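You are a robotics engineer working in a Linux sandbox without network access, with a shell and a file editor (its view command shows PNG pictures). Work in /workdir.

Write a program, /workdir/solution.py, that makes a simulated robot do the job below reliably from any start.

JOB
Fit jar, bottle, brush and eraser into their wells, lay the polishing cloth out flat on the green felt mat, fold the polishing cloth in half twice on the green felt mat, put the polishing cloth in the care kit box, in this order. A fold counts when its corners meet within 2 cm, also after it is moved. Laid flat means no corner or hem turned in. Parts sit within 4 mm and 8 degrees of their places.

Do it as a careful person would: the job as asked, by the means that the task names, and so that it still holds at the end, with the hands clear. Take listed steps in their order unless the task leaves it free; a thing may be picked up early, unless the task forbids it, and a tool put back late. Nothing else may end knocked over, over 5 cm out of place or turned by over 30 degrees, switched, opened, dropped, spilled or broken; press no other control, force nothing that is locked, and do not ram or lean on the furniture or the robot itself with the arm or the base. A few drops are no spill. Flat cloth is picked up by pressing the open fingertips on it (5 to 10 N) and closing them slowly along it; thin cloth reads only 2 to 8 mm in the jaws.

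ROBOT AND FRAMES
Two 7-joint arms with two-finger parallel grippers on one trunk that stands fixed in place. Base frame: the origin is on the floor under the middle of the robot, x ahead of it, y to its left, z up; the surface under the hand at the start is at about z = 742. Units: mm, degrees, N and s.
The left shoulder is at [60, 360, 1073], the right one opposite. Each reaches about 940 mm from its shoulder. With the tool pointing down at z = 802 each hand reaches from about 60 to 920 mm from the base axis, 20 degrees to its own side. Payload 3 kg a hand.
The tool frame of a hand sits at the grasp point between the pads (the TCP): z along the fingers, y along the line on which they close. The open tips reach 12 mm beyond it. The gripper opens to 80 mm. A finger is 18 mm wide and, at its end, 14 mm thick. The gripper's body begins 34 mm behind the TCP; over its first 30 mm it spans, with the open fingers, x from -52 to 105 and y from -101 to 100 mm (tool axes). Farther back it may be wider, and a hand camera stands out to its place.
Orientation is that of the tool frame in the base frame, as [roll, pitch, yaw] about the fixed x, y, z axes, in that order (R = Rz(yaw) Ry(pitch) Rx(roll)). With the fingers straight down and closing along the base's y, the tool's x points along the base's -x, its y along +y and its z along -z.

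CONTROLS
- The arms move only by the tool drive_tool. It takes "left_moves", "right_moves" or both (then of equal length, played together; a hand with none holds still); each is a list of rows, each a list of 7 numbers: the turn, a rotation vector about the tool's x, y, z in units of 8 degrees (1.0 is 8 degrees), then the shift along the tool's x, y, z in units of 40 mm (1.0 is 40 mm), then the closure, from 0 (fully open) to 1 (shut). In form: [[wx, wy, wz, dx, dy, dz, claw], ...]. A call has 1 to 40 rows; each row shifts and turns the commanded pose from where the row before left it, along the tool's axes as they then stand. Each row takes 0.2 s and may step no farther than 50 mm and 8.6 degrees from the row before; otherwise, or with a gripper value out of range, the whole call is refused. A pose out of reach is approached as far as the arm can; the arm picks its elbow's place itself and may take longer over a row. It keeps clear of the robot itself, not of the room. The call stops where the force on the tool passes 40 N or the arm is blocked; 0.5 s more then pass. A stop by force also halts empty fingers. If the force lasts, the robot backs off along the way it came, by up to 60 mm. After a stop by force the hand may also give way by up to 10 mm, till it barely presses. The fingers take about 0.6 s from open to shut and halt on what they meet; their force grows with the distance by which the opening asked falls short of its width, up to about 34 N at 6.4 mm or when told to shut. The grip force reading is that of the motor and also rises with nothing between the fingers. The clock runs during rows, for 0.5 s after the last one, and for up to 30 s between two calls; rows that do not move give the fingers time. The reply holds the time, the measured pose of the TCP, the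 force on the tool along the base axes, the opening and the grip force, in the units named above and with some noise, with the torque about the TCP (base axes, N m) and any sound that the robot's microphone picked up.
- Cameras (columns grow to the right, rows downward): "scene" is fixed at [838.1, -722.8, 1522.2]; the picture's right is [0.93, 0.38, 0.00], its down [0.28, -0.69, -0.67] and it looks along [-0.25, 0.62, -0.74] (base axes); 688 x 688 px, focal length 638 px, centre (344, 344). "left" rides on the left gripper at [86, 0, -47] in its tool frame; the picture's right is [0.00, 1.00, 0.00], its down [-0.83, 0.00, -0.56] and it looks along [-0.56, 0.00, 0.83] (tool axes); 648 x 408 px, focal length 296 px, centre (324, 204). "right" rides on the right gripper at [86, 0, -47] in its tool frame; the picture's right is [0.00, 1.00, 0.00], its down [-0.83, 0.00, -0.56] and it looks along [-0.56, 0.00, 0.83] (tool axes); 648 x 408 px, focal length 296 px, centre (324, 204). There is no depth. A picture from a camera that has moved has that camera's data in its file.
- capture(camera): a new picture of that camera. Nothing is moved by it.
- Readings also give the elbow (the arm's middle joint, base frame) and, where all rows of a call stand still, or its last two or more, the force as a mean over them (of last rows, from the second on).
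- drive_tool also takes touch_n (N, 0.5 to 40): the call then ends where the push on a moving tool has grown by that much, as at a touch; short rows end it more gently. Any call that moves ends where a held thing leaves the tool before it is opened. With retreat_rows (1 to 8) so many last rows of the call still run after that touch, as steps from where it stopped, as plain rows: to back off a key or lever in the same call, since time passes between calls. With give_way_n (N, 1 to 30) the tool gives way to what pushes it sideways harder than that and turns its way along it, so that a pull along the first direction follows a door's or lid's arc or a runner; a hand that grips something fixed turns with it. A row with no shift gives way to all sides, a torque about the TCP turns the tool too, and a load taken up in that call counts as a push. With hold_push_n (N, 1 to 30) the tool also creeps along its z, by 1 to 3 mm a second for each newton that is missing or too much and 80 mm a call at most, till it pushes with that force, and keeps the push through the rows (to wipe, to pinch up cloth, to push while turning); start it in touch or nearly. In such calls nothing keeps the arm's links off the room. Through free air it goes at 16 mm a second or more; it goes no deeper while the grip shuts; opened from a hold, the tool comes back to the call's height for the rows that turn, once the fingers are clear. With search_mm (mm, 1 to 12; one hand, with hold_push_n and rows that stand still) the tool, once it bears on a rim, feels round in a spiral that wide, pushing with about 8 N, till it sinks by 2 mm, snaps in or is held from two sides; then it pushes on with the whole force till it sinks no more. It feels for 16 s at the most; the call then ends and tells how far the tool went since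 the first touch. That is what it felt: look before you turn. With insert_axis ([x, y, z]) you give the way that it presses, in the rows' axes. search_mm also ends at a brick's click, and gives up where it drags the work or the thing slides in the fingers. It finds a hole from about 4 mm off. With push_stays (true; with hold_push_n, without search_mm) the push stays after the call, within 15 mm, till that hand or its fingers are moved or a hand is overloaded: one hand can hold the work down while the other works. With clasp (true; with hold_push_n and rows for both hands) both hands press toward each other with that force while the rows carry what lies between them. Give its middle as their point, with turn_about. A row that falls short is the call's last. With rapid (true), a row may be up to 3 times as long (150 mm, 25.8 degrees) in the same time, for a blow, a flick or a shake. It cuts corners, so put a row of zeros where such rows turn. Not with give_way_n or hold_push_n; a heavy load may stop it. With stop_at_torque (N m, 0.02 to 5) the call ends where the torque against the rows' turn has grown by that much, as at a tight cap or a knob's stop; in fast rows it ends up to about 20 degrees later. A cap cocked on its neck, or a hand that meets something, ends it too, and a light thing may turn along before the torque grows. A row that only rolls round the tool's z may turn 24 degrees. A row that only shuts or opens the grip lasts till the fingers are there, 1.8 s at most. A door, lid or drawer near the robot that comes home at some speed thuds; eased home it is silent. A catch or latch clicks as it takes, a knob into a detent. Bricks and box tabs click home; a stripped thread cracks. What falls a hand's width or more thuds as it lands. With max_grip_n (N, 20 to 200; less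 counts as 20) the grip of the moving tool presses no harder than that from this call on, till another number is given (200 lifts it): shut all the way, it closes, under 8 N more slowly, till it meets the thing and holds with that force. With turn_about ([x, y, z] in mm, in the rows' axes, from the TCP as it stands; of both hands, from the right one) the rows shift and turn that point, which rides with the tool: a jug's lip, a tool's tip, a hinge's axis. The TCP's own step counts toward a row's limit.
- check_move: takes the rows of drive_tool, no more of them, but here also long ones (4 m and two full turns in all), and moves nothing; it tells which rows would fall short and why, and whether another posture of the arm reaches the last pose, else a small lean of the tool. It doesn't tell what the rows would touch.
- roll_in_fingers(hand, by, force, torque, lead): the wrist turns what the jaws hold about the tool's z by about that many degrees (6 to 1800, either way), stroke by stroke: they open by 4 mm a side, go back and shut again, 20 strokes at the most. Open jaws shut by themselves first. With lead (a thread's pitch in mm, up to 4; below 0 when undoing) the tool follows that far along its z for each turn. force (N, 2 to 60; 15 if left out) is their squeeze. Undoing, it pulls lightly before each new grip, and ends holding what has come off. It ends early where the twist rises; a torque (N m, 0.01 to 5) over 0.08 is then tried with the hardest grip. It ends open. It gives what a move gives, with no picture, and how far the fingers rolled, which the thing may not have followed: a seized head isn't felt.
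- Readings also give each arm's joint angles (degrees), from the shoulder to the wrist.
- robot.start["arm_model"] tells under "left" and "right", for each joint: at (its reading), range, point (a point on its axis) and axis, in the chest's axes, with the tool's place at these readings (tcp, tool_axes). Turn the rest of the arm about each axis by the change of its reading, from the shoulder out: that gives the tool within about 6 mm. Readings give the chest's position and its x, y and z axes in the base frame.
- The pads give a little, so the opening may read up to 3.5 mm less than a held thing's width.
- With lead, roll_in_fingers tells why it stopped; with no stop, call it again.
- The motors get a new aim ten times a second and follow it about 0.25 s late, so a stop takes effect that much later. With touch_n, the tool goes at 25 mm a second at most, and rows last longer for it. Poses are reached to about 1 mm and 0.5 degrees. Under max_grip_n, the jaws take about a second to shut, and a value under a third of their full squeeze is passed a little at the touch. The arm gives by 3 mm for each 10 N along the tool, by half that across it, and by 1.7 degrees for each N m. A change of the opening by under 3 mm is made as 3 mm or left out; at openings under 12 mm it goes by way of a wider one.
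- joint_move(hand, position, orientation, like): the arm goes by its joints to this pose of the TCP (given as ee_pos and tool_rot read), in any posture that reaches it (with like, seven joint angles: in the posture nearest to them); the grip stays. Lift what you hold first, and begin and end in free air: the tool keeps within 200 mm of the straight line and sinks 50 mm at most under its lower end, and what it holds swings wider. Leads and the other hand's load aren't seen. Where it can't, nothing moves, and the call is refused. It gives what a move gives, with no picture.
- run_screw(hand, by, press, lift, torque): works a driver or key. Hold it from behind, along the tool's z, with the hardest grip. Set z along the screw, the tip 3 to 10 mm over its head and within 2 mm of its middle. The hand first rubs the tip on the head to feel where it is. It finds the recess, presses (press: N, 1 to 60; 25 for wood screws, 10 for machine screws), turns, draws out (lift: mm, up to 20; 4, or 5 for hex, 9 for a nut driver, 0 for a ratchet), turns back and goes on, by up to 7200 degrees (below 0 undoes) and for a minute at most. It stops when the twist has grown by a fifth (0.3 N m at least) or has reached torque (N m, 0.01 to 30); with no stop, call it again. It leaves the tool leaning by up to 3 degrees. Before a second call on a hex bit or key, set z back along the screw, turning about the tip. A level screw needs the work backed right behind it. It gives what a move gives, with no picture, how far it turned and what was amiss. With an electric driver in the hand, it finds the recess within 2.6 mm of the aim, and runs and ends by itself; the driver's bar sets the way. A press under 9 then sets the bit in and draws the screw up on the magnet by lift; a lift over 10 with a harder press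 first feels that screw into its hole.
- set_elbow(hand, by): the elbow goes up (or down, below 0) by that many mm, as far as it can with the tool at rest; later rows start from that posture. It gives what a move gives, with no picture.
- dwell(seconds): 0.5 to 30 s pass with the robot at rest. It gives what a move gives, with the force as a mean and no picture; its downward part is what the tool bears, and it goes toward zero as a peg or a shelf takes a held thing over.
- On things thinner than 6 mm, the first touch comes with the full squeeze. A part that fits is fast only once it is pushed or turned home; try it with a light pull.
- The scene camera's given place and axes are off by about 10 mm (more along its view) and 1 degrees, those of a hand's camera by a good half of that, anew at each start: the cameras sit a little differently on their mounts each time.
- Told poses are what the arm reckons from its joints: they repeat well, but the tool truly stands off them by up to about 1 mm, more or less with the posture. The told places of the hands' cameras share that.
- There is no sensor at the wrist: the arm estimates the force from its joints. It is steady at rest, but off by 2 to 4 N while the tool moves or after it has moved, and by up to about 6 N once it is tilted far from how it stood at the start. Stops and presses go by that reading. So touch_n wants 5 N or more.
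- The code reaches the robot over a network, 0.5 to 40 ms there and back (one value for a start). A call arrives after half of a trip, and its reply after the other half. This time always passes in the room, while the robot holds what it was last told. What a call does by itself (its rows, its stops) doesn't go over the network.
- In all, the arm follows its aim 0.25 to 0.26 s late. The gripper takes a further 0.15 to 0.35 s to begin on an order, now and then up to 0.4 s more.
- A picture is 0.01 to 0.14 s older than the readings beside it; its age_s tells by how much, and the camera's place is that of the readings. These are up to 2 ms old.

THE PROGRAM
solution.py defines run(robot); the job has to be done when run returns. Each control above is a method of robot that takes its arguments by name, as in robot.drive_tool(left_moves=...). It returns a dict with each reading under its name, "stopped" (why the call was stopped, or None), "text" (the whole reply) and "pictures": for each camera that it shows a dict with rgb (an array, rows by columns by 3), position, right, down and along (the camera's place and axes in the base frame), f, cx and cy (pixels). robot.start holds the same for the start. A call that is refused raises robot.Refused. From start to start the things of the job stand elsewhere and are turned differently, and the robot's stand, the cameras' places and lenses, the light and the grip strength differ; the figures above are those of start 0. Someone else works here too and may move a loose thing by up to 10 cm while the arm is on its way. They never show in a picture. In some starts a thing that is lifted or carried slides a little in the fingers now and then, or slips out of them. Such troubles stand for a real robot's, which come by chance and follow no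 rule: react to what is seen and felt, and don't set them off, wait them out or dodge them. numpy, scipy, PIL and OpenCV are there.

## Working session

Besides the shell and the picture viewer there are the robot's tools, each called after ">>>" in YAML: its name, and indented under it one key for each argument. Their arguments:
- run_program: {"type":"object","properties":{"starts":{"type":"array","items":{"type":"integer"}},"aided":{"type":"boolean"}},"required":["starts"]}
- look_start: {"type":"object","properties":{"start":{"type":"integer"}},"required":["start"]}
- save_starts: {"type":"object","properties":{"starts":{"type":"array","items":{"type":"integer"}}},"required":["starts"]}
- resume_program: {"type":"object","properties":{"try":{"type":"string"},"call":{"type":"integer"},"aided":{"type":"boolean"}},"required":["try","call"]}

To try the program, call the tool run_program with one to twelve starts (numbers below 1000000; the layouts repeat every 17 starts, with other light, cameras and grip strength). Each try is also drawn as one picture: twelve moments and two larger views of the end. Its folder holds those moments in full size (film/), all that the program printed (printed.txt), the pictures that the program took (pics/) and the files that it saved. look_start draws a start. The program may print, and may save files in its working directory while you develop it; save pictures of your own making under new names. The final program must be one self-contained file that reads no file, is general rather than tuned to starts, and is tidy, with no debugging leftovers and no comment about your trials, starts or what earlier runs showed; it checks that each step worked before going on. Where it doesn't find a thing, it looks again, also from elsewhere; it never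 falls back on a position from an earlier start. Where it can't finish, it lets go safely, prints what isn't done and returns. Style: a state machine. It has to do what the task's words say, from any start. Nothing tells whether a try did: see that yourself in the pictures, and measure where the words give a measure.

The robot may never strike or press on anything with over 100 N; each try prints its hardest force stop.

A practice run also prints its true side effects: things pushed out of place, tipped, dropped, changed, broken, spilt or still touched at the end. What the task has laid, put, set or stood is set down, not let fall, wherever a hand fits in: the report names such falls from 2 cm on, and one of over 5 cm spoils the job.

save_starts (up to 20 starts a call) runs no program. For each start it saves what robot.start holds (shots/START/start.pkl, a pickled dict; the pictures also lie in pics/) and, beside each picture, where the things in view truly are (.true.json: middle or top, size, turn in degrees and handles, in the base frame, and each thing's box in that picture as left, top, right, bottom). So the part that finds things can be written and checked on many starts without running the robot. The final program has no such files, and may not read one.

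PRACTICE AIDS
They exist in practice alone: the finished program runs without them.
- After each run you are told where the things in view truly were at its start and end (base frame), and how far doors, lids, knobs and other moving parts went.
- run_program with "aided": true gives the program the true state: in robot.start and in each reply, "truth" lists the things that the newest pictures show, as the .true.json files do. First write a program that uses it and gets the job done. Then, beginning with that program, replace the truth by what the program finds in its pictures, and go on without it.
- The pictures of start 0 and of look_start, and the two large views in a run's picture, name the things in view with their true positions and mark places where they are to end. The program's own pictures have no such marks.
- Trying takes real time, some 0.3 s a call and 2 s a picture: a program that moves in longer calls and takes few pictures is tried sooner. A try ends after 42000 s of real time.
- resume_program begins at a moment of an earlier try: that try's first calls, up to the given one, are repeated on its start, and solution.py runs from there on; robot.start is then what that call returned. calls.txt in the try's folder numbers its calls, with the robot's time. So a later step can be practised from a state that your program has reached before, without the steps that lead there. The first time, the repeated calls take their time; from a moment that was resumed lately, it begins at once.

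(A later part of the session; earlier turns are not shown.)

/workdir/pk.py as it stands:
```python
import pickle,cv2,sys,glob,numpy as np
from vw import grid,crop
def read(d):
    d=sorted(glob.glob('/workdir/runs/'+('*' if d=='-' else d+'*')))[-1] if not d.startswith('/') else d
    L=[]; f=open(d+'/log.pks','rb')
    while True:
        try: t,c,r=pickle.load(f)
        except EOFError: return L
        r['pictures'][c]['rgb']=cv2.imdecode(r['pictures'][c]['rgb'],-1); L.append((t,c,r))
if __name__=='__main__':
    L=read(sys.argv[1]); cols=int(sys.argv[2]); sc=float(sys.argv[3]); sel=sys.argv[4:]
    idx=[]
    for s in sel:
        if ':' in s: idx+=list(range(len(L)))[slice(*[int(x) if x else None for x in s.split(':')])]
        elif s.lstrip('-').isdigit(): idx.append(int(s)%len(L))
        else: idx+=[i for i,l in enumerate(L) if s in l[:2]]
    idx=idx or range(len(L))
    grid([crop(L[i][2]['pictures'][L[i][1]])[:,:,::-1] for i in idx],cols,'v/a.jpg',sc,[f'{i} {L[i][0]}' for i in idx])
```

View /workdir/v/a.jpg

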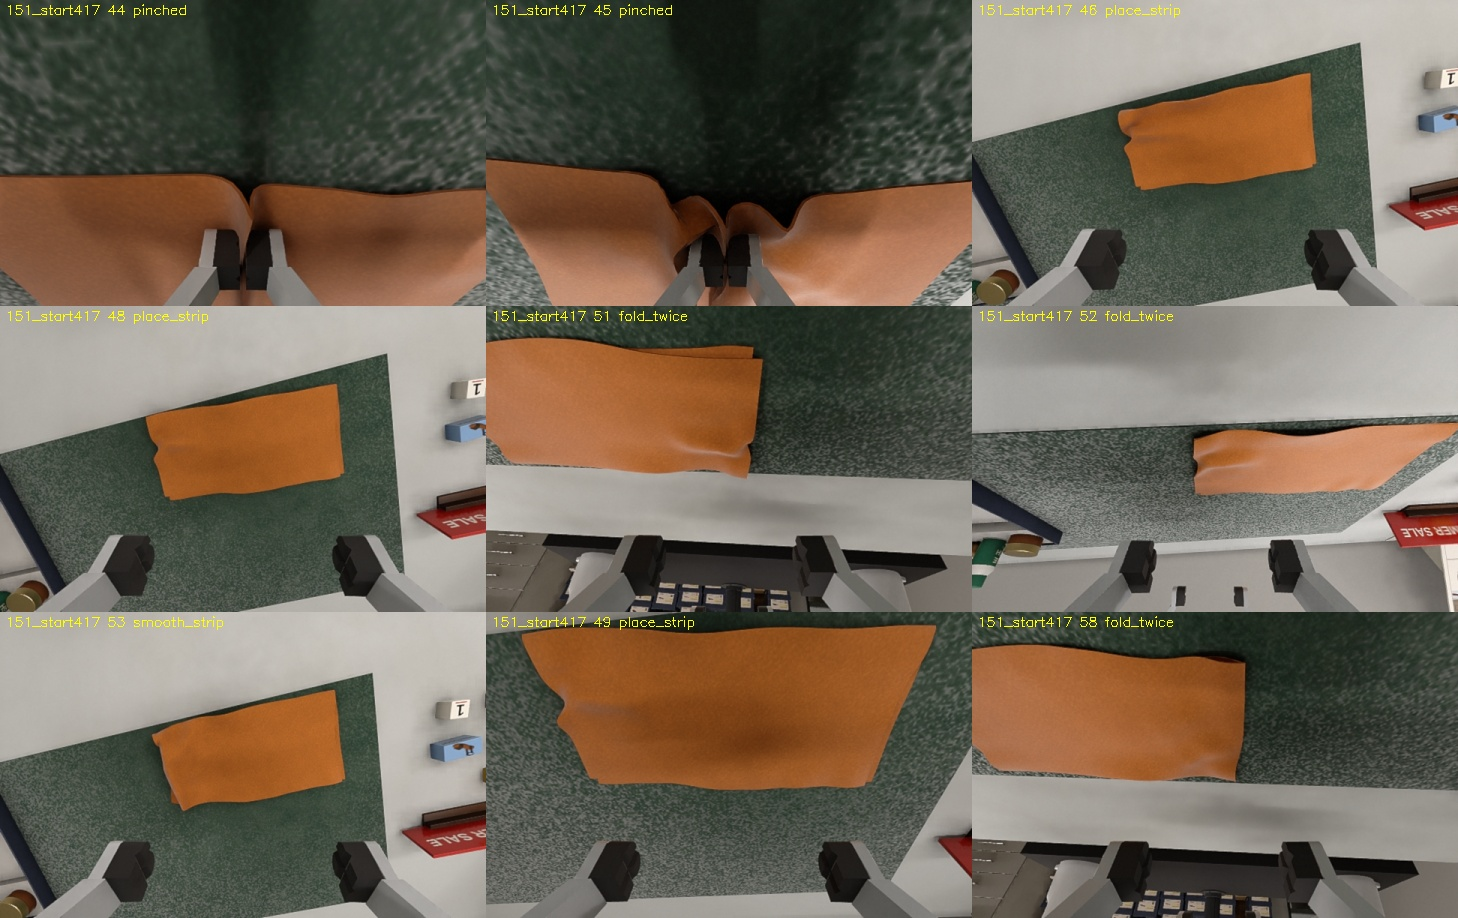

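```bash
cd /workdir; sed -n '/== fold_once/,/== place_strip/p' runs/151_start417/trace.txt | grep "^#.*t=\|@" | cut -c1-300;  sed -n '/== fold_once/,/== place_strip/p' runs/109_start320/trace.txt | grep "^#.*t=\|@" | cut -c1-300 | head -14; cat nt.py; cat x17.py; cat m_motion.py
```

```text
#160 t=220.1 real 0 n=1   | l [655.6, 84.1, 1029.1] [-179.9, -20.1, 167.3] F[1.6, -0.1, -0.2] o80.0 g0 | r [428.9, -439.0, 999.5] [179.9, -0.2, 179.7] F[0.5, -0.2, -0.2] o80.0 g0
#161 t=223.0 real 1 n=12   | l [671.9, 213.2, 890.2] [-179.9, 0.1, 86.7] F[0.0, -1.0, -2.6] o57.0 g0 | r [655.3, -97.7, 890.8] [-180.0, 0.0, -92.8] F[-0.6, -0.2, 0.2] o57.0 g0
#164 t=224.8 real 1 n=6   | l [672.5, 212.9, 787.2] [-179.9, 0.1, 86.7] F[-1.4, 0.8, -2.0] o57.0 g0 | r [659.5, -17.7, 788.3] [-180.0, 0.0, -92.9] F[0.9, -0.2, -0.3] o57.0 g0
#165 t=225.8 real 1 n=2   | l [672.8, 212.8, 759.5] [-179.9, 0.1, 86.7] F[-0.2, 0.7, -0.2] o57.0 g0 | r [659.9, -17.7, 761.0] [-179.9, 0.1, -92.9] F[1.0, 0.2, 1.1] o57.0 g0
#166 t=227.1 real 2 n=4   | l [672.8, 212.5, 755.5] [180.0, 0.1, 86.7] F[-2.2, -2.0, 9.3] o57.0 g0 | r [660.2, -18.0, 756.0] [-179.9, 0.0, -92.9] F[-1.6, 0.1, 5.3] o57.0 g0
#167 t=230.1 real 6 n=7 {'max_grip_n': 200}  | l [672.8, 212.5, 755.6] [179.8, 0.0, 86.7] F[0.5, -1.0, 5.6] o20.8 g1 | r [659.8, -17.5, 756.1] [-179.8, 0.1, -92.9] F[-0.7, 0.9, 5.7] o21.1 g1
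#168 t=231.2 real 2 n=3   | l [671.9, 213.0, 757.9] [179.9, 0.1, 86.7] F[0.0, 0.4, -2.2] o20.5 g0 | r [659.1, -18.2, 758.5] [-179.8, 0.1, -92.9] F[-1.0, -0.1, -0.9] o20.8 g0
#169 t=233.4 real 5 n=1 {'max_grip_n': 20}  | l [672.0, 212.9, 758.0] [179.9, 0.1, 86.7] F[-0.2, 0.3, -2.1] o2.6 g23 | r [659.3, -18.2, 759.3] [-179.9, 0.1, -92.9] F[-0.5, 0.1, -0.1] o2.6 g22
   @ pinched [[545, 253, 744], [531, -50, 743], [757, -72, 743], [807, 232, 743]] 762.0 o [2.6, 2.6] [672, 213, 758]
#172 t=236.0 real 6 n=10   | l [722.0, 210.0, 899.6] [179.9, 0.1, 86.7] F[-0.8, -0.6, -1.7] o2.6 g23 | r [708.7, -21.1, 901.2] [-179.9, 0.1, -92.9] F[-0.9, 0.6, -0.8] o2.6 g23
#173 t=239.9 real 10 n=17   | l [541.8, 219.5, 763.2] [-179.9, -0.2, 86.7] F[1.1, -0.8, -0.7] o2.6 g23 | r [529.8, -11.9, 764.0] [-179.8, 0.1, -92.8] F[0.8, 1.7, 0.6] o2.6 g23
#174 t=241.1 real 2 n=1   | l [541.9, 219.6, 763.2] [-179.9, -0.2, 86.7] F[1.0, -0.3, -0.7] o24.3 g0 | r [529.9, -11.8, 764.0] [-179.8, 0.1, -92.8] F[0.5, 1.4, 0.1] o23.4 g0
#175 t=242.2 real 2 n=3   | l [542.3, 220.0, 808.2] [-179.9, -0.2, 86.7] F[1.4, -0.1, -2.2] o24.3 g0 | r [529.7, -11.7, 808.7] [-179.8, 0.1, -92.9] F[0.2, 1.5, 0.8] o23.4 g0
#176 t=244.1 real 1 n=3   | l [542.8, 220.2, 889.7] [-179.9, -0.2, 86.7] F[2.0, -1.0, -2.5] o24.3 g0 | r [525.5, -91.6, 890.7] [-179.8, 0.1, -92.8] F[0.7, 0.5, 0.2] o23.4 g0
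#166 t=213.5 real 1 n=1   | l [653.3, 79.4, 1029.2] [-179.9, -20.2, 167.4] F[-2.6, 2.0, -2.7] o79.9 g0 | r [429.3, -438.6, 999.1] [179.8, -0.1, 179.8] F[-0.2, 3.0, -1.2] o79.7 g0
#167 t=216.7 real 2 n=13   | l [668.9, 209.6, 890.2] [180.0, -0.1, 87.7] F[-0.3, -0.2, -1.9] o57.1 g0 | r [657.1, -102.4, 889.6] [-179.8, -0.2, -92.1] F[-1.0, -0.2, 0.1] o58.8 g0
#170 t=218.6 real 1 n=6   | l [669.1, 209.3, 787.6] [180.0, -0.1, 87.7] F[-0.7, 0.9, -2.7] o57.1 g0 | r [660.5, -22.9, 786.6] [-179.8, -0.2, -92.2] F[0.8, 1.0, 0.8] o58.8 g0
#171 t=219.6 real 1 n=2   | l [669.0, 209.2, 760.3] [180.0, -0.1, 87.7] F[-0.6, -0.5, -1.6] o57.1 g0 | r [660.7, -22.9, 759.2] [-179.8, -0.2, -92.2] F[-1.3, 0.2, 0.7] o58.8 g0
#172 t=221.4 real 4 n=4   | l [669.5, 208.9, 755.9] [180.0, -0.1, 87.7] F[-2.4, 0.6, 4.0] o57.1 g0 | r [661.1, -22.6, 755.6] [-179.9, -0.2, -92.2] F[-3.2, -1.6, 8.0] o56.2 g1
#173 t=226.1 real 12 n=7 {'max_grip_n': 200}  | l [669.7, 208.9, 755.9] [179.8, -0.2, 87.5] F[-0.6, -0.6, 2.8] o21.4 g1 | r [660.7, -22.1, 755.6] [-179.8, -0.2, -92.3] F[-2.1, -0.2, 8.2] o21.6 g3
#174 t=227.2 real 3 n=3   | l [669.5, 209.3, 758.4] [179.9, -0.1, 87.5] F[0.3, 0.8, -2.4] o21.1 g0 | r [661.0, -22.9, 757.9] [-179.8, -0.2, -92.3] F[-0.7, 0.0, -0.6] o21.1 g0
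#175 t=229.1 real 5 n=1 {'max_grip_n': 20}  | l [669.6, 209.2, 758.4] [179.9, -0.1, 87.5] F[0.4, 0.0, -2.3] o2.4 g21 | r [660.8, -22.4, 758.3] [-179.8, 0.0, -92.2] F[-1.1, 0.3, 1.9] o2.4 g41
#176 t=231.6 real 8 n=10   | l [718.8, 206.8, 900.7] [179.9, -0.1, 87.5] F[-0.9, 0.9, -3.5] o2.4 g21 | r [710.2, -24.3, 899.6] [-179.8, -0.1, -92.2] F[-2.5, 0.6, 0.1] o2.4 g21
#177 t=235.5 real 12 n=17   | l [539.3, 214.1, 764.0] [179.8, -0.1, 87.5] F[-1.4, 0.1, -0.5] o2.4 g21 | r [531.5, -17.8, 764.3] [-179.6, 0.0, -92.3] F[0.1, 0.4, 6.0] o2.9 g23
#178 t=238.0 real 7 n=1   | l [539.5, 214.1, 764.2] [179.9, -0.1, 87.5] F[-1.0, 1.1, -1.2] o24.5 g0 | r [531.8, -17.9, 766.4] [-179.5, 0.1, -92.3] F[-1.1, 0.7, 0.0] o23.5 g0
#179 t=239.2 real 3 n=3   | l [539.3, 214.2, 808.6] [179.9, -0.1, 87.6] F[0.7, 0.7, -2.1] o24.5 g0 | r [530.8, -18.0, 807.9] [-179.9, -0.3, -92.4] F[0.9, 1.2, 0.3] o23.5 g0
#180 t=240.3 real 1 n=3   | l [538.8, 214.4, 890.2] [179.9, -0.1, 87.5] F[-1.2, 0.8, -3.8] o24.5 g0 | r [526.9, -98.1, 889.0] [-179.9, -0.2, -92.3] F[0.2, 2.0, -0.9] o23.5 g0
import sys,glob,re
exec(open('/workdir/solution.py').read())
from pk import read
for r in sys.argv[1:]:
  for d in sorted(glob.glob('/workdir/runs/'+r+'*')):
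    name=d.split('/')[-1]; s=name.split('start')[1]
    f=glob.glob(d+'/snap_*_fold_once.pkl') or glob.glob('/workdir/runs/109_start%s/snap_*_fold_once.pkl'%s)
    cams=unpick(open(f[0],'rb'),None)[1]['cameras']; out=[]
    for tag,c,rd in read(name):
        if c=='scene' or not(tag in('pinched',) or '109' not in name and '122' not in name): continue
        axes=Rotation.from_euler('xyz',rd[c+'_tool_rot'],degrees=True).as_matrix(); pose=pose_from(rd[c+'_ee_pos'],axes,0)
        if pose[2]>765 or rd[c+'_opening']>10: continue
        view=View(cams[c],rd['pictures'][c],Frame.of_tool(pose),rd[c+'_opening'])
        res=[]
        for lo,hi in((-27,-12),(-20,-8)):
          spots=Frame.upright(*pose[:2],MAT_Z+2,pose[3])(lattice(np.arange(lo,hi,1.5),np.arange(-60,61,2),(0,)))
          px=view.project(spots); sh=view.lookup(view.clear,px); res.append('%.2f'%np.mean(view.lookup(redness(view),px)[sh]<0.07))
        out.append(tag[:3]+c[0]+' '+'/'.join(res))
    print(name,*out,sep='  ')
def run(robot):
    global PINCH_DEPTH
    self=restore(robot,'fold_once'); V=next_variant(); print('variant',V); arms=self.arms
    near_left, near_right, far_right, far_left = self.cloth.corners(self.cloth.yaw)
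    left, right = (near_left + far_left) / 2, (near_right + far_right) / 2
    yaw = bearing(right - left)
    inward = heading(yaw + RIGHT)
    poses = {"left": vec(*left + 35 * heading(yaw), MAT_Z + 45, yaw, 0, 0),
             "right": vec(*right - 35 * heading(yaw), MAT_Z + 45, yaw + 180, 0, 0)}
    arms.reading=robot.start; arms.aim=dict(poses); arms.gap=dict.fromkeys(HANDS,PINCH_GAP)
    S=lambda t: self.show(t,'right')
    drift=(0,0)
    if V==1: drift=(0.03,0)
    p=self.bear_down(poses, PINCH_DEPTH)
    if V==2: arms.play({h:[p[h]]*5 for h in p},dict.fromkeys(p,np.linspace(57,22,6)[1:]),max_grip_n=200)
    else: self.work_fingers(p, GATHERED_GAP, drift)
    S('gathered')
    self.hover(poses,1.5,step=4); S('eased')
    self.shut_on_cloth(poses, 1.5); S('pinched')
# ---------------------------------------------------------------------------
# Poses and motion
#
# A pose is [x, y, z, yaw, pitch, roll]. All zero angles: fingers down, closing
# along the base's y, camera on the robot's side. Pitch swings the fingertips
# away from the camera, roll swings them to the left.
# ---------------------------------------------------------------------------

HANDS = ("left", "right")
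FINGERS_DOWN = np.diag([-1.0, 1.0, -1.0])
FULL_OPENING = 80.0
TIP_LENGTH = 12.0
TRAVEL_Z = 890.0
UP = np.array([0.0, 0.0, 1.0])


def vec(*values):
    return np.array(values, float)


PARK = {"left": vec(430, 420, 1000, 0, 0, 0), "right": vec(430, -440, 1000, 0, 0, 0)}


def unit(v):
    return v / (np.linalg.norm(v, axis=-1, keepdims=True) + 1e-9)


def heading(degrees):
    return vec(math.cos(math.radians(degrees)), math.sin(math.radians(degrees)))


def bearing(v):
    return math.degrees(math.atan2(v[1], v[0]))


def wrap(degrees, period=360.0):
    return (degrees + period / 2) % period - period / 2


def turned(yaw, pitch=0.0, roll=0.0):
    return Rotation.from_euler("ZYX", [yaw, -pitch, roll], degrees=True).as_matrix()


def tool_axes(pose):
    return turned(*pose[3:]) @ FINGERS_DOWN


def pose_from(position, axes, near_yaw):
    yaw, pitch, roll = Rotation.from_matrix(axes @ FINGERS_DOWN).as_euler("ZYX", degrees=True)
    return vec(*position, near_yaw + wrap(yaw - near_yaw), -pitch, roll)


def raised(pose, by):
    return pose + vec(0, 0, by, 0, 0, 0)


def at_height(pose, z):
    return raised(pose, z - pose[2])


class Arms:
    """Drives both arms through base-frame poses and keeps their last readings."""

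    def __init__(self, robot):
        self.robot = robot
        self.reading = robot.start
        self.aim = {hand: np.zeros(6) for hand in HANDS}
        self.aim = {hand: self.pose(hand) for hand in HANDS}
        self.gap = {hand: self.opening(hand) for hand in HANDS}

    def pose(self, hand):
        axes = Rotation.from_euler("xyz", self.reading[hand + "_tool_rot"], degrees=True).as_matrix()
        return pose_from(self.reading[hand + "_ee_pos"], axes, self.aim[hand][3])

    def opening(self, hand):
        return self.reading[hand + "_opening"]

    def force(self, hand):
        return np.array(self.reading[hand + "_force"], float)

    def rows(self, start, poses, gaps):
        rows = []
        for pose, gap in zip(poses, gaps):
            axes = tool_axes(start)
            turn = Rotation.from_matrix(axes.T @ tool_axes(pose)).as_rotvec(degrees=True) / 8
            shift = axes.T @ (pose[:3] - start[:3]) / 40
            rows.append([*turn.tolist(), *shift.tolist(), float(np.clip(1 - gap / FULL_OPENING, 0, 1))])
            start = pose
        return rows

    def play(self, paths, gaps=None, **options):
        """Runs one pose a row for each hand in paths. Returns why it stopped, or None."""
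        count = len(next(iter(paths.values())))
        gaps = {hand: np.broadcast_to((gaps or {}).get(hand, self.gap[hand]), count) for hand in paths}
        for first in range(0, count, 40):
            part = slice(first, first + 40)
            moves = {hand + "_moves": self.rows(self.aim[hand], paths[hand][part], gaps[hand][part])
                     for hand in paths}
            self.reading = self.robot.drive_tool(**moves, **options)
            stopped = self.reading["stopped"] or ("out of reach" in self.reading["text"] and "out of reach")
            for hand in paths:
                self.aim[hand] = np.array(paths[hand][part][-1], float)
                self.gap[hand] = float(gaps[hand][part][-1])
                if stopped or "hold_push_n" in options:
                    self.aim[hand] = self.pose(hand)
                    self.aim[hand][2] -= 0.3 * max(0.0, self.force(hand)[2])
            if stopped:
                return stopped
        return None

    def move(self, routes, step=45.0, turn=8.0, rest=1, gaps=None, **options):
        """Moves hands along straight legs, in step with each other; routes holds each hand's waypoints."""
        routes = {hand: np.vstack([self.aim[hand], route]) for hand, route in routes.items()}
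        paths = {hand: [] for hand in routes}
        for leg in range(len(next(iter(routes.values()))) - 1):
            changes = [route[leg + 1] - route[leg] for route in routes.values()]
            count = max(max(np.linalg.norm(c[:3]) / step, math.hypot(abs(c[3]) + abs(c[5]), c[4]) / turn) for c in changes)
            count = math.ceil(count - 1e-6)
            for hand, route in routes.items():
                paths[hand] += list(np.linspace(route[leg], route[leg + 1], count + 1)[1:])
        for hand, path in paths.items():
            path += [routes[hand][-1]] * (rest if path else max(rest, 1))
        return self.play(paths, gaps, **options)

    def go(self, hand, *waypoints, gap=None, **options):
        return self.move({hand: waypoints}, gaps=None if gap is None else {hand: gap}, **options)

    def travel(self, targets, gaps=None, height=TRAVEL_Z):
        """Brings empty hands to their targets: up, across and down."""
        self.move({hand: [at_height(self.aim[hand], max(self.aim[hand][2], height))] for hand in targets}, step=35)
        for hand in targets:
            self.aim[hand] = self.pose(hand)
        above = {hand: [at_height(pose, max(pose[2], height))] for hand, pose in targets.items()}
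        if self.move(above, gaps=gaps) and self.move(above, gaps=gaps):
            for hand, (pose,) in above.items():
                if np.linalg.norm(self.pose(hand) - pose) > 25:
                    self.unwind(hand)
            self.move(above, gaps=gaps)
        if any(pose[2] < height for pose in targets.values()):
            self.move({hand: [pose] for hand, pose in targets.items()}, step=35)

    def unwind(self, hand):
        """Takes an arm that has run into its joints' ends back to the posture it began in."""
        self.go(hand, at_height(self.aim[hand], PARK[hand][2]))
        with suppress(self.robot.Refused):
            self.reading = self.robot.joint_move(hand=hand, position=PARK[hand][:3].tolist(), orientation=[180, 0, 180],
                                                 like=self.robot.start[hand + "_joint angles"])
            self.aim[hand] = PARK[hand].copy()

    def set_gap(self, gaps, rows=1, **options):
        """Opens or shuts fingers evenly over so many rows, with the tools at rest."""
        ramps = {hand: np.linspace(min(self.opening(hand), FULL_OPENING), gap, rows + 1)[1:]
                 for hand, gap in gaps.items()}
        return self.play({hand: [self.aim[hand]] * rows for hand in gaps}, ramps, **options)

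    def home_in(self, hand, pose, point=(0, 0, 0), tolerance=0.4, tries=5):
        """Corrects the aim until a point (tool frame) of the measured pose is over its place at pose."""
        wanted = pose[:3] + tool_axes(pose) @ point
        for _ in range(tries):
            now = self.pose(hand)
            miss = vec(*(wanted - now[:3] - tool_axes(now) @ point), *(pose[3:] - now[3:]))
            if np.linalg.norm(miss[:2]) < tolerance and abs(miss[3]) < 0.4:
                break
            self.go(hand, self.aim[hand] + miss * vec(0.8, 0.8, 0.5, 0.8, 0.3, 0.3), rest=1)
        return np.linalg.norm(miss[:2])


SHOULDERS = {"left": vec(60, 360, 1073), "right": vec(60, -360, 1073)}
WRIST_REACH = 706.0
YAW_RANGE = {"left": (-195.0, 105.0), "right": (-105.0, 195.0)}


def reach_margin(hand, pose):
    """How far (mm) the wrist is from full stretch; negative too where the last joint runs out."""
    along = tool_axes(pose)[:, 2]
    outward = pose[:3] - 207 * along - SHOULDERS[hand]
    wrist = outward - 88 * unit(outward - along * (outward @ along))
    low, high = YAW_RANGE[hand]
    twist = pose[3] - bearing(outward)
    return min(WRIST_REACH - np.linalg.norm(wrist), 2 * (twist - low), 2 * (high - twist))
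```

```bash
cd /workdir && ls -t | head -30 && wc -l m_*.py && cat nt.py
```

```text
runs
solution.py
m_cloth.py
counts
x25.py
x24.py
pc.py
old_cloth13.txt
x23.py
all.sh
x13.py
m_vision.py
t20.py
t19.py
fa.py
m_head.py
m_fabric.py
old_cloth12.txt
nt.py
pu.py
x22.py
lay.py
x21.py
tr.py
x20.py
old_cloth11.txt
x18.py
x19.py
old_cloth10.txt
f2t.py
  512 m_cloth.py
  109 m_fabric.py
   14 m_head.py
  385 m_job.py
   33 m_main.py
  182 m_motion.py
  181 m_plan.py
   86 m_things.py
  416 m_vision.py
 1918 total
import sys,glob,re
exec(open('/workdir/solution.py').read())
from pk import read
for r in sys.argv[1:]:
  for d in sorted(glob.glob('/workdir/runs/'+r+'*')):
    name=d.split('/')[-1]; s=name.split('start')[1]
    f=glob.glob(d+'/snap_*_fold_once.pkl') or glob.glob('/workdir/runs/109_start%s/snap_*_fold_once.pkl'%s)
    cams=unpick(open(f[0],'rb'),None)[1]['cameras']; out=[]
    for tag,c,rd in read(name):
        if c=='scene' or not(tag in('pinched',) or '109' not in name and '122' not in name): continue
        axes=Rotation.from_euler('xyz',rd[c+'_tool_rot'],degrees=True).as_matrix(); pose=pose_from(rd[c+'_ee_pos'],axes,0)
        if pose[2]>765 or rd[c+'_opening']>10: continue
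        view=View(cams[c],rd['pictures'][c],Frame.of_tool(pose),rd[c+'_opening'])
        res=[]
        for lo,hi in((-27,-12),(-20,-8)):
          spots=Frame.upright(*pose[:2],MAT_Z+2,pose[3])(lattice(np.arange(lo,hi,1.5),np.arange(-60,61,2),(0,)))
          px=view.project(spots); sh=view.lookup(view.clear,px); res.append('%.2f'%np.mean(view.lookup(redness(view),px)[sh]<0.07))
        out.append(tag[:3]+c[0]+' '+'/'.join(res))
    print(name,*out,sep='  ')
```

```bash
cd /workdir && cat m_cloth.py | sed -n 1,420p
```

```text
# ---------------------------------------------------------------------------
# The cloth
# ---------------------------------------------------------------------------

HALF = CLOTH_SIDE / 2
CLOTH_GRIP_N = 20
PINCH_GAP = 57
GATHERED_GAP = 22
SCOOPED_GAP = 16
SCOOP_REACH = 47
NEAT_SCOOP = {"left": (4.6, 9.0), "right": (3.0, SCOOPED_GAP)}
JOG_DISTANCE = 70
TRAY_CORNER = vec(-TRAY_SIZE[0], TRAY_SIZE[1]) / 2
BUNCH_ASIDE = -40
AHEAD, LEFT, BACK, RIGHT = 0.0, 90.0, 180.0, -90.0
SIDE = {"left": 1, "right": -1}
PRESSING_HAND = np.vstack([HAND_BODY, finger_points(FULL_OPENING)])
CLOTH_STEPS = ("lay the cloth flat", "fold it once", "fold it a second time", "put it in the box")
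DRAW_Z = 808.0
DRAW_PATH = ((-115, 180), (-110, 103), (-70, 33), (-5, -10), (58, -55))
TRAIL = 115.0
DRAW_LEAD = 14.0

# How far the fingertips are aimed below the face of flat cloth; the arm gives, with about 2 N for each mm.
STROKE_DEPTH = 5.0
SLIDE_DEPTH = 3.3
PINCH_DEPTH = 4.4
SCOOP_DEPTH = {"left": 6.6, "right": 4.4}
SWEEP_DEPTH = 1.5
PAT_DEPTH = -1.1

# The ways of both hands with the cloth: how far along (the second fold's as a share of its way) and how high.
CORNER_LIFT = ((0, 800), (0, 825), (15, 792), (30, 766), (-30, 762))
FIRST_LIFT = ((0, 800), (0, 830), (-50, 900))
FIRST_LAY = ((-20, 880), (40, 830), (100, 785), (130, 763))
SECOND_LIFT = ((0.04, 792),)
SECOND_LAY = {"left": ((0.19, 812), (0.35, 827), (0.47, 827), (0.61, 822), (0.8, 796), (0.93, 777), (1, 766)),
              "right": ((0.19, 820), (0.35, 843), (0.47, 847), (0.61, 841), (0.8, 816), (0.93, 785), (1, 766))}


def own(value, hand):
    """A hand's own share of a value that is given either for each hand or for both alike."""
    return value[hand] if isinstance(value, dict) else value


def touching(pose):
    """The pose at the height where the fingertips just meet flat cloth."""
    return at_height(pose, MAT_Z + TIP_LENGTH + 2.5 + pose[4] / 10)


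def handiest(spot, z, yaw):
    """The hand and upright pose, at yaw or half a turn from it, that reach a spot with the most to spare."""
    choices = [(hand, vec(*spot, z, wrap(yaw) + flip, 0, 0)) for hand, flip in product(HANDS, (0, -180, 180))]
    return max(choices, key=lambda choice: min(reach_margin(*choice), 40))


def drawn_apart(poses):
    """Poses high over those of both hands, with more room between them."""
    back = vec(*80 * heading(poses["right"][3]), 0, 0, 0, 0)
    return {"left": at_height(poses["left"], TRAVEL_Z), "right": at_height(poses["right"], TRAVEL_Z) - back}


class ClothWork(PartStates):
    """Looking at the cloth, sliding it and pinching it."""

    cloth = None

    @property
    def home(self):
        """Where the cloth's middle should be for folding."""
        return vec(self.mat.origin[0] - MAT_SIZE[0] / 2 + HALF + 14, 100)

    @property
    def strip_home(self):
        """Where the middle of the once folded cloth should be for the second fold."""
        return self.home + (-82, 28)

    @property
    def tray(self):
        return self.box @ Frame.upright(*TRAY_CENTRE, 0, 0)

    @property
    def stroke_ends(self):
        """How far to the right and to the left the fingers can draw the cloth."""
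        return {RIGHT: self.box.origin[1] + BOX_SIZE[1] / 2 + 75, LEFT: self.mat.origin[1] + 365}

    def see_cloth(self, level=MAT_Z + 2):
        """Looks from above, from one place after another, till the cloth's whole rim has been seen."""
        target = self.cloth.centre if self.cloth else self.mat((0, 270, 0))[:2]
        views = []
        for turn, elsewhere in ((0, (0, 0)), (40, (0, 300)), (-40, (-60, -300)), (0, (-250, 0)), (70, (0, 0))):
            views.append(self.unscreened(self.look_at(target - (40, 0), 1030, turn)))
            cloth = Silhouette(views, self.mat.origin, level)
            if cloth.whole:
                self.cloth = cloth
                return cloth
            target = (cloth.centre + cloth.cut.mean(axis=0)) / 2 if cloth.found else self.mat((*elsewhere, 0))[:2]
        raise GiveUp("the cloth was not found")

    def cloth_stayed(self, hand, slack):
        return self.cloth.stayed(self.unscreened(self.look(hand)), slack)

    def hover(self, poses, height, **options):
        """Takes the hands to that height over the cloth. Returns why they stopped, or None."""
        return self.arms.move({hand: [raised(touching(pose), height)] for hand, pose in poses.items()}, **options)

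    def bear_down(self, poses, depth, step=15):
        """Presses the fingertips on the cloth, by one depth or by one for each hand. Returns the aims."""
        self.hover(poses, 3, step=step, rest=0)
        pressed = {hand: raised(touching(pose), -own(depth, hand)) for hand, pose in poses.items()}
        self.arms.move({hand: [pose] for hand, pose in pressed.items()}, step=3)
        return pressed

    def plan_slide(self, start, end):
        """The hand and poses that get farthest along a slide; start and end are x, y and the hand's yaw."""
        fence = Obstacle(self.mat @ Frame.upright(0, MAT_SIZE[1] / 2 + 115, 0, 0), (500, 100), 0, TRAVEL_Z)
        obstacles, choices = self.obstacles() + [fence], []
        for hand, flip, pitch in product(HANDS, (-180, 0, 180), (0, 10, 18)):
            poses = [touching(vec(x, y, 0, yaw + flip, pitch, 0)) for x, y, yaw in np.linspace(start, end, 21)]
            margins = [min(reach_margin(hand, pose), 3 * clearance(Frame.of_tool(pose)(PRESSING_HAND), obstacles) - 15)
                       for pose in poses]
            count = next((k for k, margin in enumerate(margins) if margin < 0), len(poses))
            if count > 1:
                twist = abs(poses[count // 2][3] - bearing(poses[count // 2][:2] - SHOULDERS[hand][:2]))
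                merit = count - pitch / 20 + min(40, *margins[:count]) / 40 - twist / 400
                choices.append((merit, hand, poses[0], poses[count - 1]))
        return max(choices, key=lambda choice: choice[0])[1:] if choices else None

    def slide_cloth(self, start, end, depth=SLIDE_DEPTH):
        """Slides the cloth under the open fingertips, if it still lies where it did."""
        plan, arms = self.plan_slide(start, end), self.arms
        if plan is None:
            return
        hand, first, last = plan
        self.bring(hand, at_height(first, TRAVEL_Z))
        if not self.cloth_stayed(hand, 20):
            return
        arms.go(hand, raised(first, 45), rest=0)
        height = self.bear_down({hand: first}, depth)[hand][2]
        arms.go(hand, at_height(last, height), step=25, turn=5, rest=0)
        arms.go(hand, raised(arms.aim[hand], 50), step=30, rest=0)
        self.cloth.centre = self.cloth.centre + (last - first)[:2] * 0.8

    def stroke(self, way, aside):
        """Draws the cloth along the mat by its leading edge; what trails behind unrolls on the felt."""
        cloth = self.cloth
        point, facing = cloth.edge(way + cloth.yaw, aside)
        point = point - heading(facing) * 18
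        end = vec(point[0] + self.home[0] - cloth.centre[0], self.stroke_ends[way], way)
        self.slide_cloth(vec(*point, facing), end, STROKE_DEPTH)

    def work_fingers(self, poses, goal, drift=(0, 0)):
        """Takes the fingers of pressed hands slowly to an opening; the hands drift by so much for each mm of it."""
        arms, first = self.arms, max(map(self.arms.opening, poses))

        def paths(gaps):
            return {hand: [pose + (first - gap) * vec(*drift, 0, 0, 0, 0) for gap in gaps] for hand, pose in poses.items()}

        for _ in range(8):
            now = max(map(arms.opening, poses), key=lambda opening: abs(opening - goal))
            if abs(now - goal) < 3:
                break
            gaps = np.linspace(now, goal, 1 + round(abs(now - goal) / 5))[1:]
            if arms.play(paths(gaps), dict.fromkeys(poses, gaps), max_grip_n=200):
                arms.move(paths([max(map(arms.opening, poses))]), gaps={hand: arms.opening(hand) for hand in poses})

    def shut_on_cloth(self, poses, height, force=CLOTH_GRIP_N):
        """Takes the pressure off the mat, with the hands at that height over the cloth, and shuts the fingers."""
        for _ in range(3):
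            if not self.hover(poses, height, step=4):
                break
        for _ in range(4):
            stopped = self.arms.set_gap(dict.fromkeys(poses, 0), max_grip_n=force)
            if not stopped and all(self.arms.opening(hand) < 10 for hand in poses):
                break

    def spread_out(self, poses, gap, depth, drift=(0, 0)):
        """Opens the fingers while they press lightly, which spreads a ridge or a curl flat, and lifts them off."""
        self.work_fingers(self.bear_down(poses, depth), gap, drift)
        self.lift_off(poses)

    def pinch(self, poses):
        """Gathers a ridge of cloth in each hand. Returns whether all hold one; if not, the cloth is spread again."""
        self.work_fingers(self.bear_down(poses, PINCH_DEPTH), GATHERED_GAP)
        self.shut_on_cloth(poses, 1.5)
        if self.holding_cloth(poses):
            return True
        self.unpinch(poses)
        return False

    def unpinch(self, poses):
        self.arms.set_gap(dict.fromkeys(poses, GATHERED_GAP))
        self.spread_out(poses, PINCH_GAP, PINCH_DEPTH)

    def lift_off(self, hands=HANDS):
        self.arms.move({hand: [raised(self.arms.aim[hand], 45)] for hand in hands}, step=15, rest=0)

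    def part_hands(self):
        self.arms.move({hand: [pose] for hand, pose in drawn_apart(self.arms.aim).items()}, rest=0)

    def holding_cloth(self, hands):
        """Whether each of the hands has two layers or more between its fingers."""
        return all(1.6 < self.arms.opening(hand) < 10 for hand in hands)

    def bring_both(self, poses, gap):
        """Brings both hands to their poses over the cloth, if it still lies where it did. Returns whether it does."""
        self.arms.travel(drawn_apart(poses), dict.fromkeys(HANDS, gap))
        stayed = all(self.cloth_stayed(hand, 13) for hand in HANDS)
        if stayed:
            self.arms.move({hand: [pose] for hand, pose in poses.items()}, step=30)
        return stayed

    def carry_cloth(self, poses, way, rows, **options):
        """Moves the hands from their poses along way, to the lengths and heights in rows, or in each hand's rows."""
        self.arms.move({hand: [vec(*pose[:2] + way * along, z, *pose[3:5], 0) for along, z in own(rows, hand)]
                        for hand, pose in poses.items()}, **options)

    def sweep_corner(self, corner, direction):
        """Pins the cloth with one finger and strokes it toward a corner with the other, which flattens a pucker."""
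        arms, gaps, roll = self.arms, np.linspace(6, FULL_OPENING, 16), 3.5
        poses = [raised(touching(vec(*corner + (reach - 112) * heading(direction), 0, direction + 90, 0, -roll)),
                        reach * math.sin(math.radians(roll)) - SWEEP_DEPTH) for reach in gaps / 2 + 7]
        self.bring("right", at_height(poses[0], TRAVEL_Z), gaps[0])
        if not self.cloth_stayed("right", 10):
            return
        arms.go("right", raised(poses[0], 40), rest=0)
        arms.go("right", raised(poses[0], 4.5), step=15, rest=0)
        arms.go("right", poses[0], step=3)
        arms.play({"right": poses[1:]}, {"right": gaps[1:]}, max_grip_n=200)
        self.lift_off(["right"])

    def square_corner(self, direction):
        """Closes the fingers on the mat across the open corner, which pushes back the layers that stand out."""
        arms, (spot, width) = self.arms, self.cloth.behind_corner(direction, 11)
        hand, pose = handiest(spot, MAT_Z + TIP_LENGTH, direction)
        wide = min(FULL_OPENING, width + 14)
        if hand_clearance(raised(pose, 5), wide, self.obstacles()) < 1:
            return
        self.bring(hand, at_height(pose, 850), wide)
        if not self.cloth_stayed(hand, 8):
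            return
        low = raised(pose, -1.2)
        arms.go(hand, raised(pose, 30), step=30, rest=0)
        arms.go(hand, raised(pose, 5), step=12, rest=0)
        arms.go(hand, low, step=3)
        for gap in (40, 30, 20):
            self.work_fingers({hand: low}, gap)
            arms.set_gap({hand: wide}, rows=2)
        arms.go(hand, raised(pose, 60), step=25, rest=0)


class ClothStates(ClothWork):
    """The states that smooth the cloth, fold it and put it away. Each returns the next state."""

    creased = False
    strokes = 0
    scoops = 0
    sweeps = 0
    jogs = 0
    steps_done = 0

    def study_cloth(self):
        cloth = self.see_cloth()
        self.steps_done = int(cloth.flat)
        if not cloth.spread:
            return self.smooth_cloth
        if np.any(np.abs(cloth.centre - self.home) > (15, 30)) or abs(cloth.yaw) > 8:
            return self.centre_cloth
        return self.fold_once if cloth.flat else self.free_corner

    def smooth_cloth(self):
        cloth = self.cloth
        way = RIGHT if cloth.centre[1] > sum(self.stroke_ends.values()) / 2 else LEFT
        bunched = cloth.share < 0.5
        self.stroke(way, BUNCH_ASIDE if bunched and way == RIGHT else (0, 0, 70, 70, -70, -70)[self.strokes % 6])
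        self.strokes += 1
        return self.study_cloth

    def free_corner(self):
        """Lifts the cloth near a corner that is tucked in till the tuck drops open, and lays the corner down trailing."""
        cloth = self.cloth
        corner = cloth.worst_corner()[1]
        way = LEFT if corner[1] < cloth.centre[1] else RIGHT
        hand, pose = handiest(corner + 100 * unit(cloth.centre - corner), TRAVEL_Z, cloth.yaw)
        poses = {hand: pose}
        if reach_margin(hand, touching(pose)) < 0 or hand_clearance(raised(touching(pose), 5), PINCH_GAP, self.obstacles()) < 1:
            return self.smooth_cloth
        self.bring(hand, pose, PINCH_GAP)
        if self.cloth_stayed(hand, 13) and self.pinch(poses):
            self.carry_cloth(poses, heading(way), CORNER_LIFT, step=15)
            self.unpinch({hand: self.arms.aim[hand]})
        return self.study_cloth

    def centre_cloth(self):
        """Draws the flat cloth to where it is folded, by the edge that leads on the way there."""
        cloth = self.cloth
        way = 90 * round(bearing(self.home - cloth.centre) / 90)
        reach = 70 if way == AHEAD else HALF - 25
        self.slide_cloth(vec(*cloth.centre + heading(way + cloth.yaw) * reach, way + cloth.yaw),
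                         vec(*self.home + heading(way) * reach, way))
        return self.study_cloth

    def fold_once(self):
        """Pinches the middle line, lifts it till the halves hang together, and lays them down toward the robot."""
        arms = self.arms
        near_left, near_right, far_right, far_left = self.cloth.corners(self.cloth.yaw)
        left, right = (near_left + far_left) / 2, (near_right + far_right) / 2
        yaw = bearing(right - left)
        inward = heading(yaw + RIGHT)
        poses = {"left": vec(*left + 35 * heading(yaw), MAT_Z + 45, yaw, 0, 0),
                 "right": vec(*right - 35 * heading(yaw), MAT_Z + 45, yaw + 180, 0, 0)}
        if not self.bring_both(poses, PINCH_GAP):
            return self.study_cloth
        if not self.pinch(poses):
            self.part_hands()
            return self.study_cloth
        self.carry_cloth(poses, inward, FIRST_LIFT, step=22, rest=2)
        self.carry_cloth(poses, inward, FIRST_LAY, step=15, rest=0)
        arms.set_gap(dict.fromkeys(HANDS, 24))
        self.lift_off()
        self.part_hands()
        self.cloth.centre, self.creased = self.cloth.centre + 70 * inward, False
        return self.place_strip

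    def place_strip(self):
        """Slides the once folded cloth to where both hands reach all along it."""
        cloth = self.see_cloth()
        if not cloth.folded(1):
            return self.smooth_strip if self.creased else self.study_cloth
        self.steps_done = 2
        ahead, left = cloth.centre - self.strip_home
        within_reach = all(reach_margin(hand, touching(pose)) > 2 for hand, pose in self.scoop_poses().items())
        if within_reach and abs(cloth.yaw) < 4 and -8 < ahead < 45 and -50 < left < 15:
            return self.fold_twice if self.creased else self.press_crease
        self.slide_cloth(vec(*cloth.centre, cloth.yaw), vec(*self.strip_home, 0))
        return self.place_strip

    def press_crease(self):
        """Presses the middle of the first fold flat, at a slant at first; left round, it would buckle in the second fold."""
        cloth, inward = self.cloth, vec(*heading(self.cloth.yaw), 0, 0, 0, 0)
        poses = [vec(*cloth.edge(cloth.yaw + BACK, aside, 50)[0], 850, cloth.yaw, 0, 0) + 11 * inward for aside in (-50, -25, 25, 50)]
        self.bring("right", poses[0], 36)
        if self.cloth_stayed("right", 10):
            for pose, slant in zip(poses, (15, 0, 0, 0)):
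                self.hover({"right": pose + slant * inward}, 25, step=25, rest=0)
                self.bear_down({"right": pose}, SLIDE_DEPTH, step=8)
                self.hover({"right": pose}, 25, step=15, rest=0)
            self.creased = True
        return self.place_strip

    def smooth_strip(self):
        """Draws the once folded cloth out by one end and back by the other, which takes out the ridges of a failed grip."""
        for way, beyond in ((RIGHT, 80), (LEFT, -15)):
            cloth = self.see_cloth()
            grip = cloth.edge(cloth.yaw + way)[0] - 18 * heading(cloth.yaw + way)
            goal = self.strip_home + (8, 0) + (HALF - 18 + beyond) * heading(way)
            self.slide_cloth(vec(*grip, cloth.yaw + way), vec(*goal, way), STROKE_DEPTH)
        return self.place_strip

    def scoop_poses(self):
        """Both hands back to back at the strip's right end, each with one finger on the cloth and one on the mat."""
        cloth, poses = self.cloth, {}
        inward, open_side = heading(cloth.yaw + LEFT), cloth.edge(cloth.yaw, -100, 60)[0]
        for hand, inset, pitch, turn in (("left", 24, 15, -180), ("right", 134, 20, 0)):
            hem = cloth.edge(cloth.yaw + RIGHT, 35 * SIDE[hand], 50)[0]
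            spot = open_side - inset * heading(cloth.yaw) + inward * ((hem - open_side) @ inward + SCOOP_REACH - PINCH_GAP / 2)
            poses[hand] = vec(*spot, MAT_Z + 45, cloth.yaw + turn, pitch, -3.5 * SIDE[hand])
        return poses

    def layer_left_lying(self, pinched):
        """Whether cloth still lies on the mat where the left hand has lifted the strip's end."""
        spots = Frame.upright(*pinched[:2], MAT_Z + 2, self.cloth.yaw)(lattice(np.arange(-20, 10, 2), np.arange(-28, -15, 2), (0,)))
        view = self.look("left")
        pixels = view.project(spots)
        shown = view.lookup(view.clear, pixels)
        return np.sum(view.lookup(redness(view), pixels)[shown] > 0.07) > 0.12 * shown.sum()

    def scooped_neatly(self, pinched):
        """Whether each hand holds the layers of the strip's end and no more. After some tries more is let pass."""
        self.scoops += 1
        slack = 0.4 * np.clip(self.scoops - 4, 0, 4)
        return (all(low - slack < self.arms.opening(hand) < high + slack for hand, (low, high) in NEAT_SCOOP.items())
                and not self.layer_left_lying(pinched))

    def fold_twice(self):
        """Scoops up both layers at the strip's right end and lays them on its left end."""
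        cloth, arms, poses = self.cloth, self.arms, self.scoop_poses()
        inward = heading(cloth.yaw + LEFT)
        if not self.bring_both(poses, PINCH_GAP):
            return self.place_strip
        self.work_fingers(self.bear_down(poses, SCOOP_DEPTH), SCOOPED_GAP, inward / 2)
        held = {hand: pose + vec(*inward * (PINCH_GAP - 12) / 2, 0, 0, 0, 0) for hand, pose in poses.items()}
        self.shut_on_cloth(held, 0)
        way = inward * ((cloth.edge(cloth.yaw + LEFT)[0] - (held["left"] + held["right"])[:2] / 2) @ inward - 43)
        self.carry_cloth(held, way, SECOND_LIFT, step=18)
        if not self.scooped_neatly(held["left"]):
            self.hover(held, 4, step=15)
            self.work_fingers(dict(arms.aim), PINCH_GAP, inward / 2)
            self.lift_off()
            self.part_hands()
            return self.smooth_strip
        self.carry_cloth(held, way, SECOND_LAY, step=18)
        self.work_fingers(dict(arms.aim), 50, -inward / 2)
        self.lift_off()
        pats = {hand: pose * (1, 1, 1, 1, 1, 0) + vec(*way - 25 * inward, 0, 0, 0, 0) for hand, pose in held.items()}
        arms.move({hand: [at_height(pose, MAT_Z + 60)] for hand, pose in pats.items()}, step=25, gaps=dict.fromkeys(HANDS, 6))
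        self.spread_out(pats, 60, PAT_DEPTH, -inward / 2)
        self.part_hands()
        cloth.centre = cloth.centre + 85 * inward
        return self.place_packet

    def place_packet(self):
        """Slides the twice folded cloth to where the way into the box begins."""
        cloth, start = self.see_cloth(MAT_Z + 6), self.tray((-5, 320, 0))[:2]
        if cloth.folded(1):
            return self.place_strip
        if not cloth.folded(2):
            raise GiveUp("the second fold is not neat")
        self.steps_done = 3
        if np.all(np.abs(cloth.centre - start) < (15, 30)) and abs(cloth.yaw) < 10:
```

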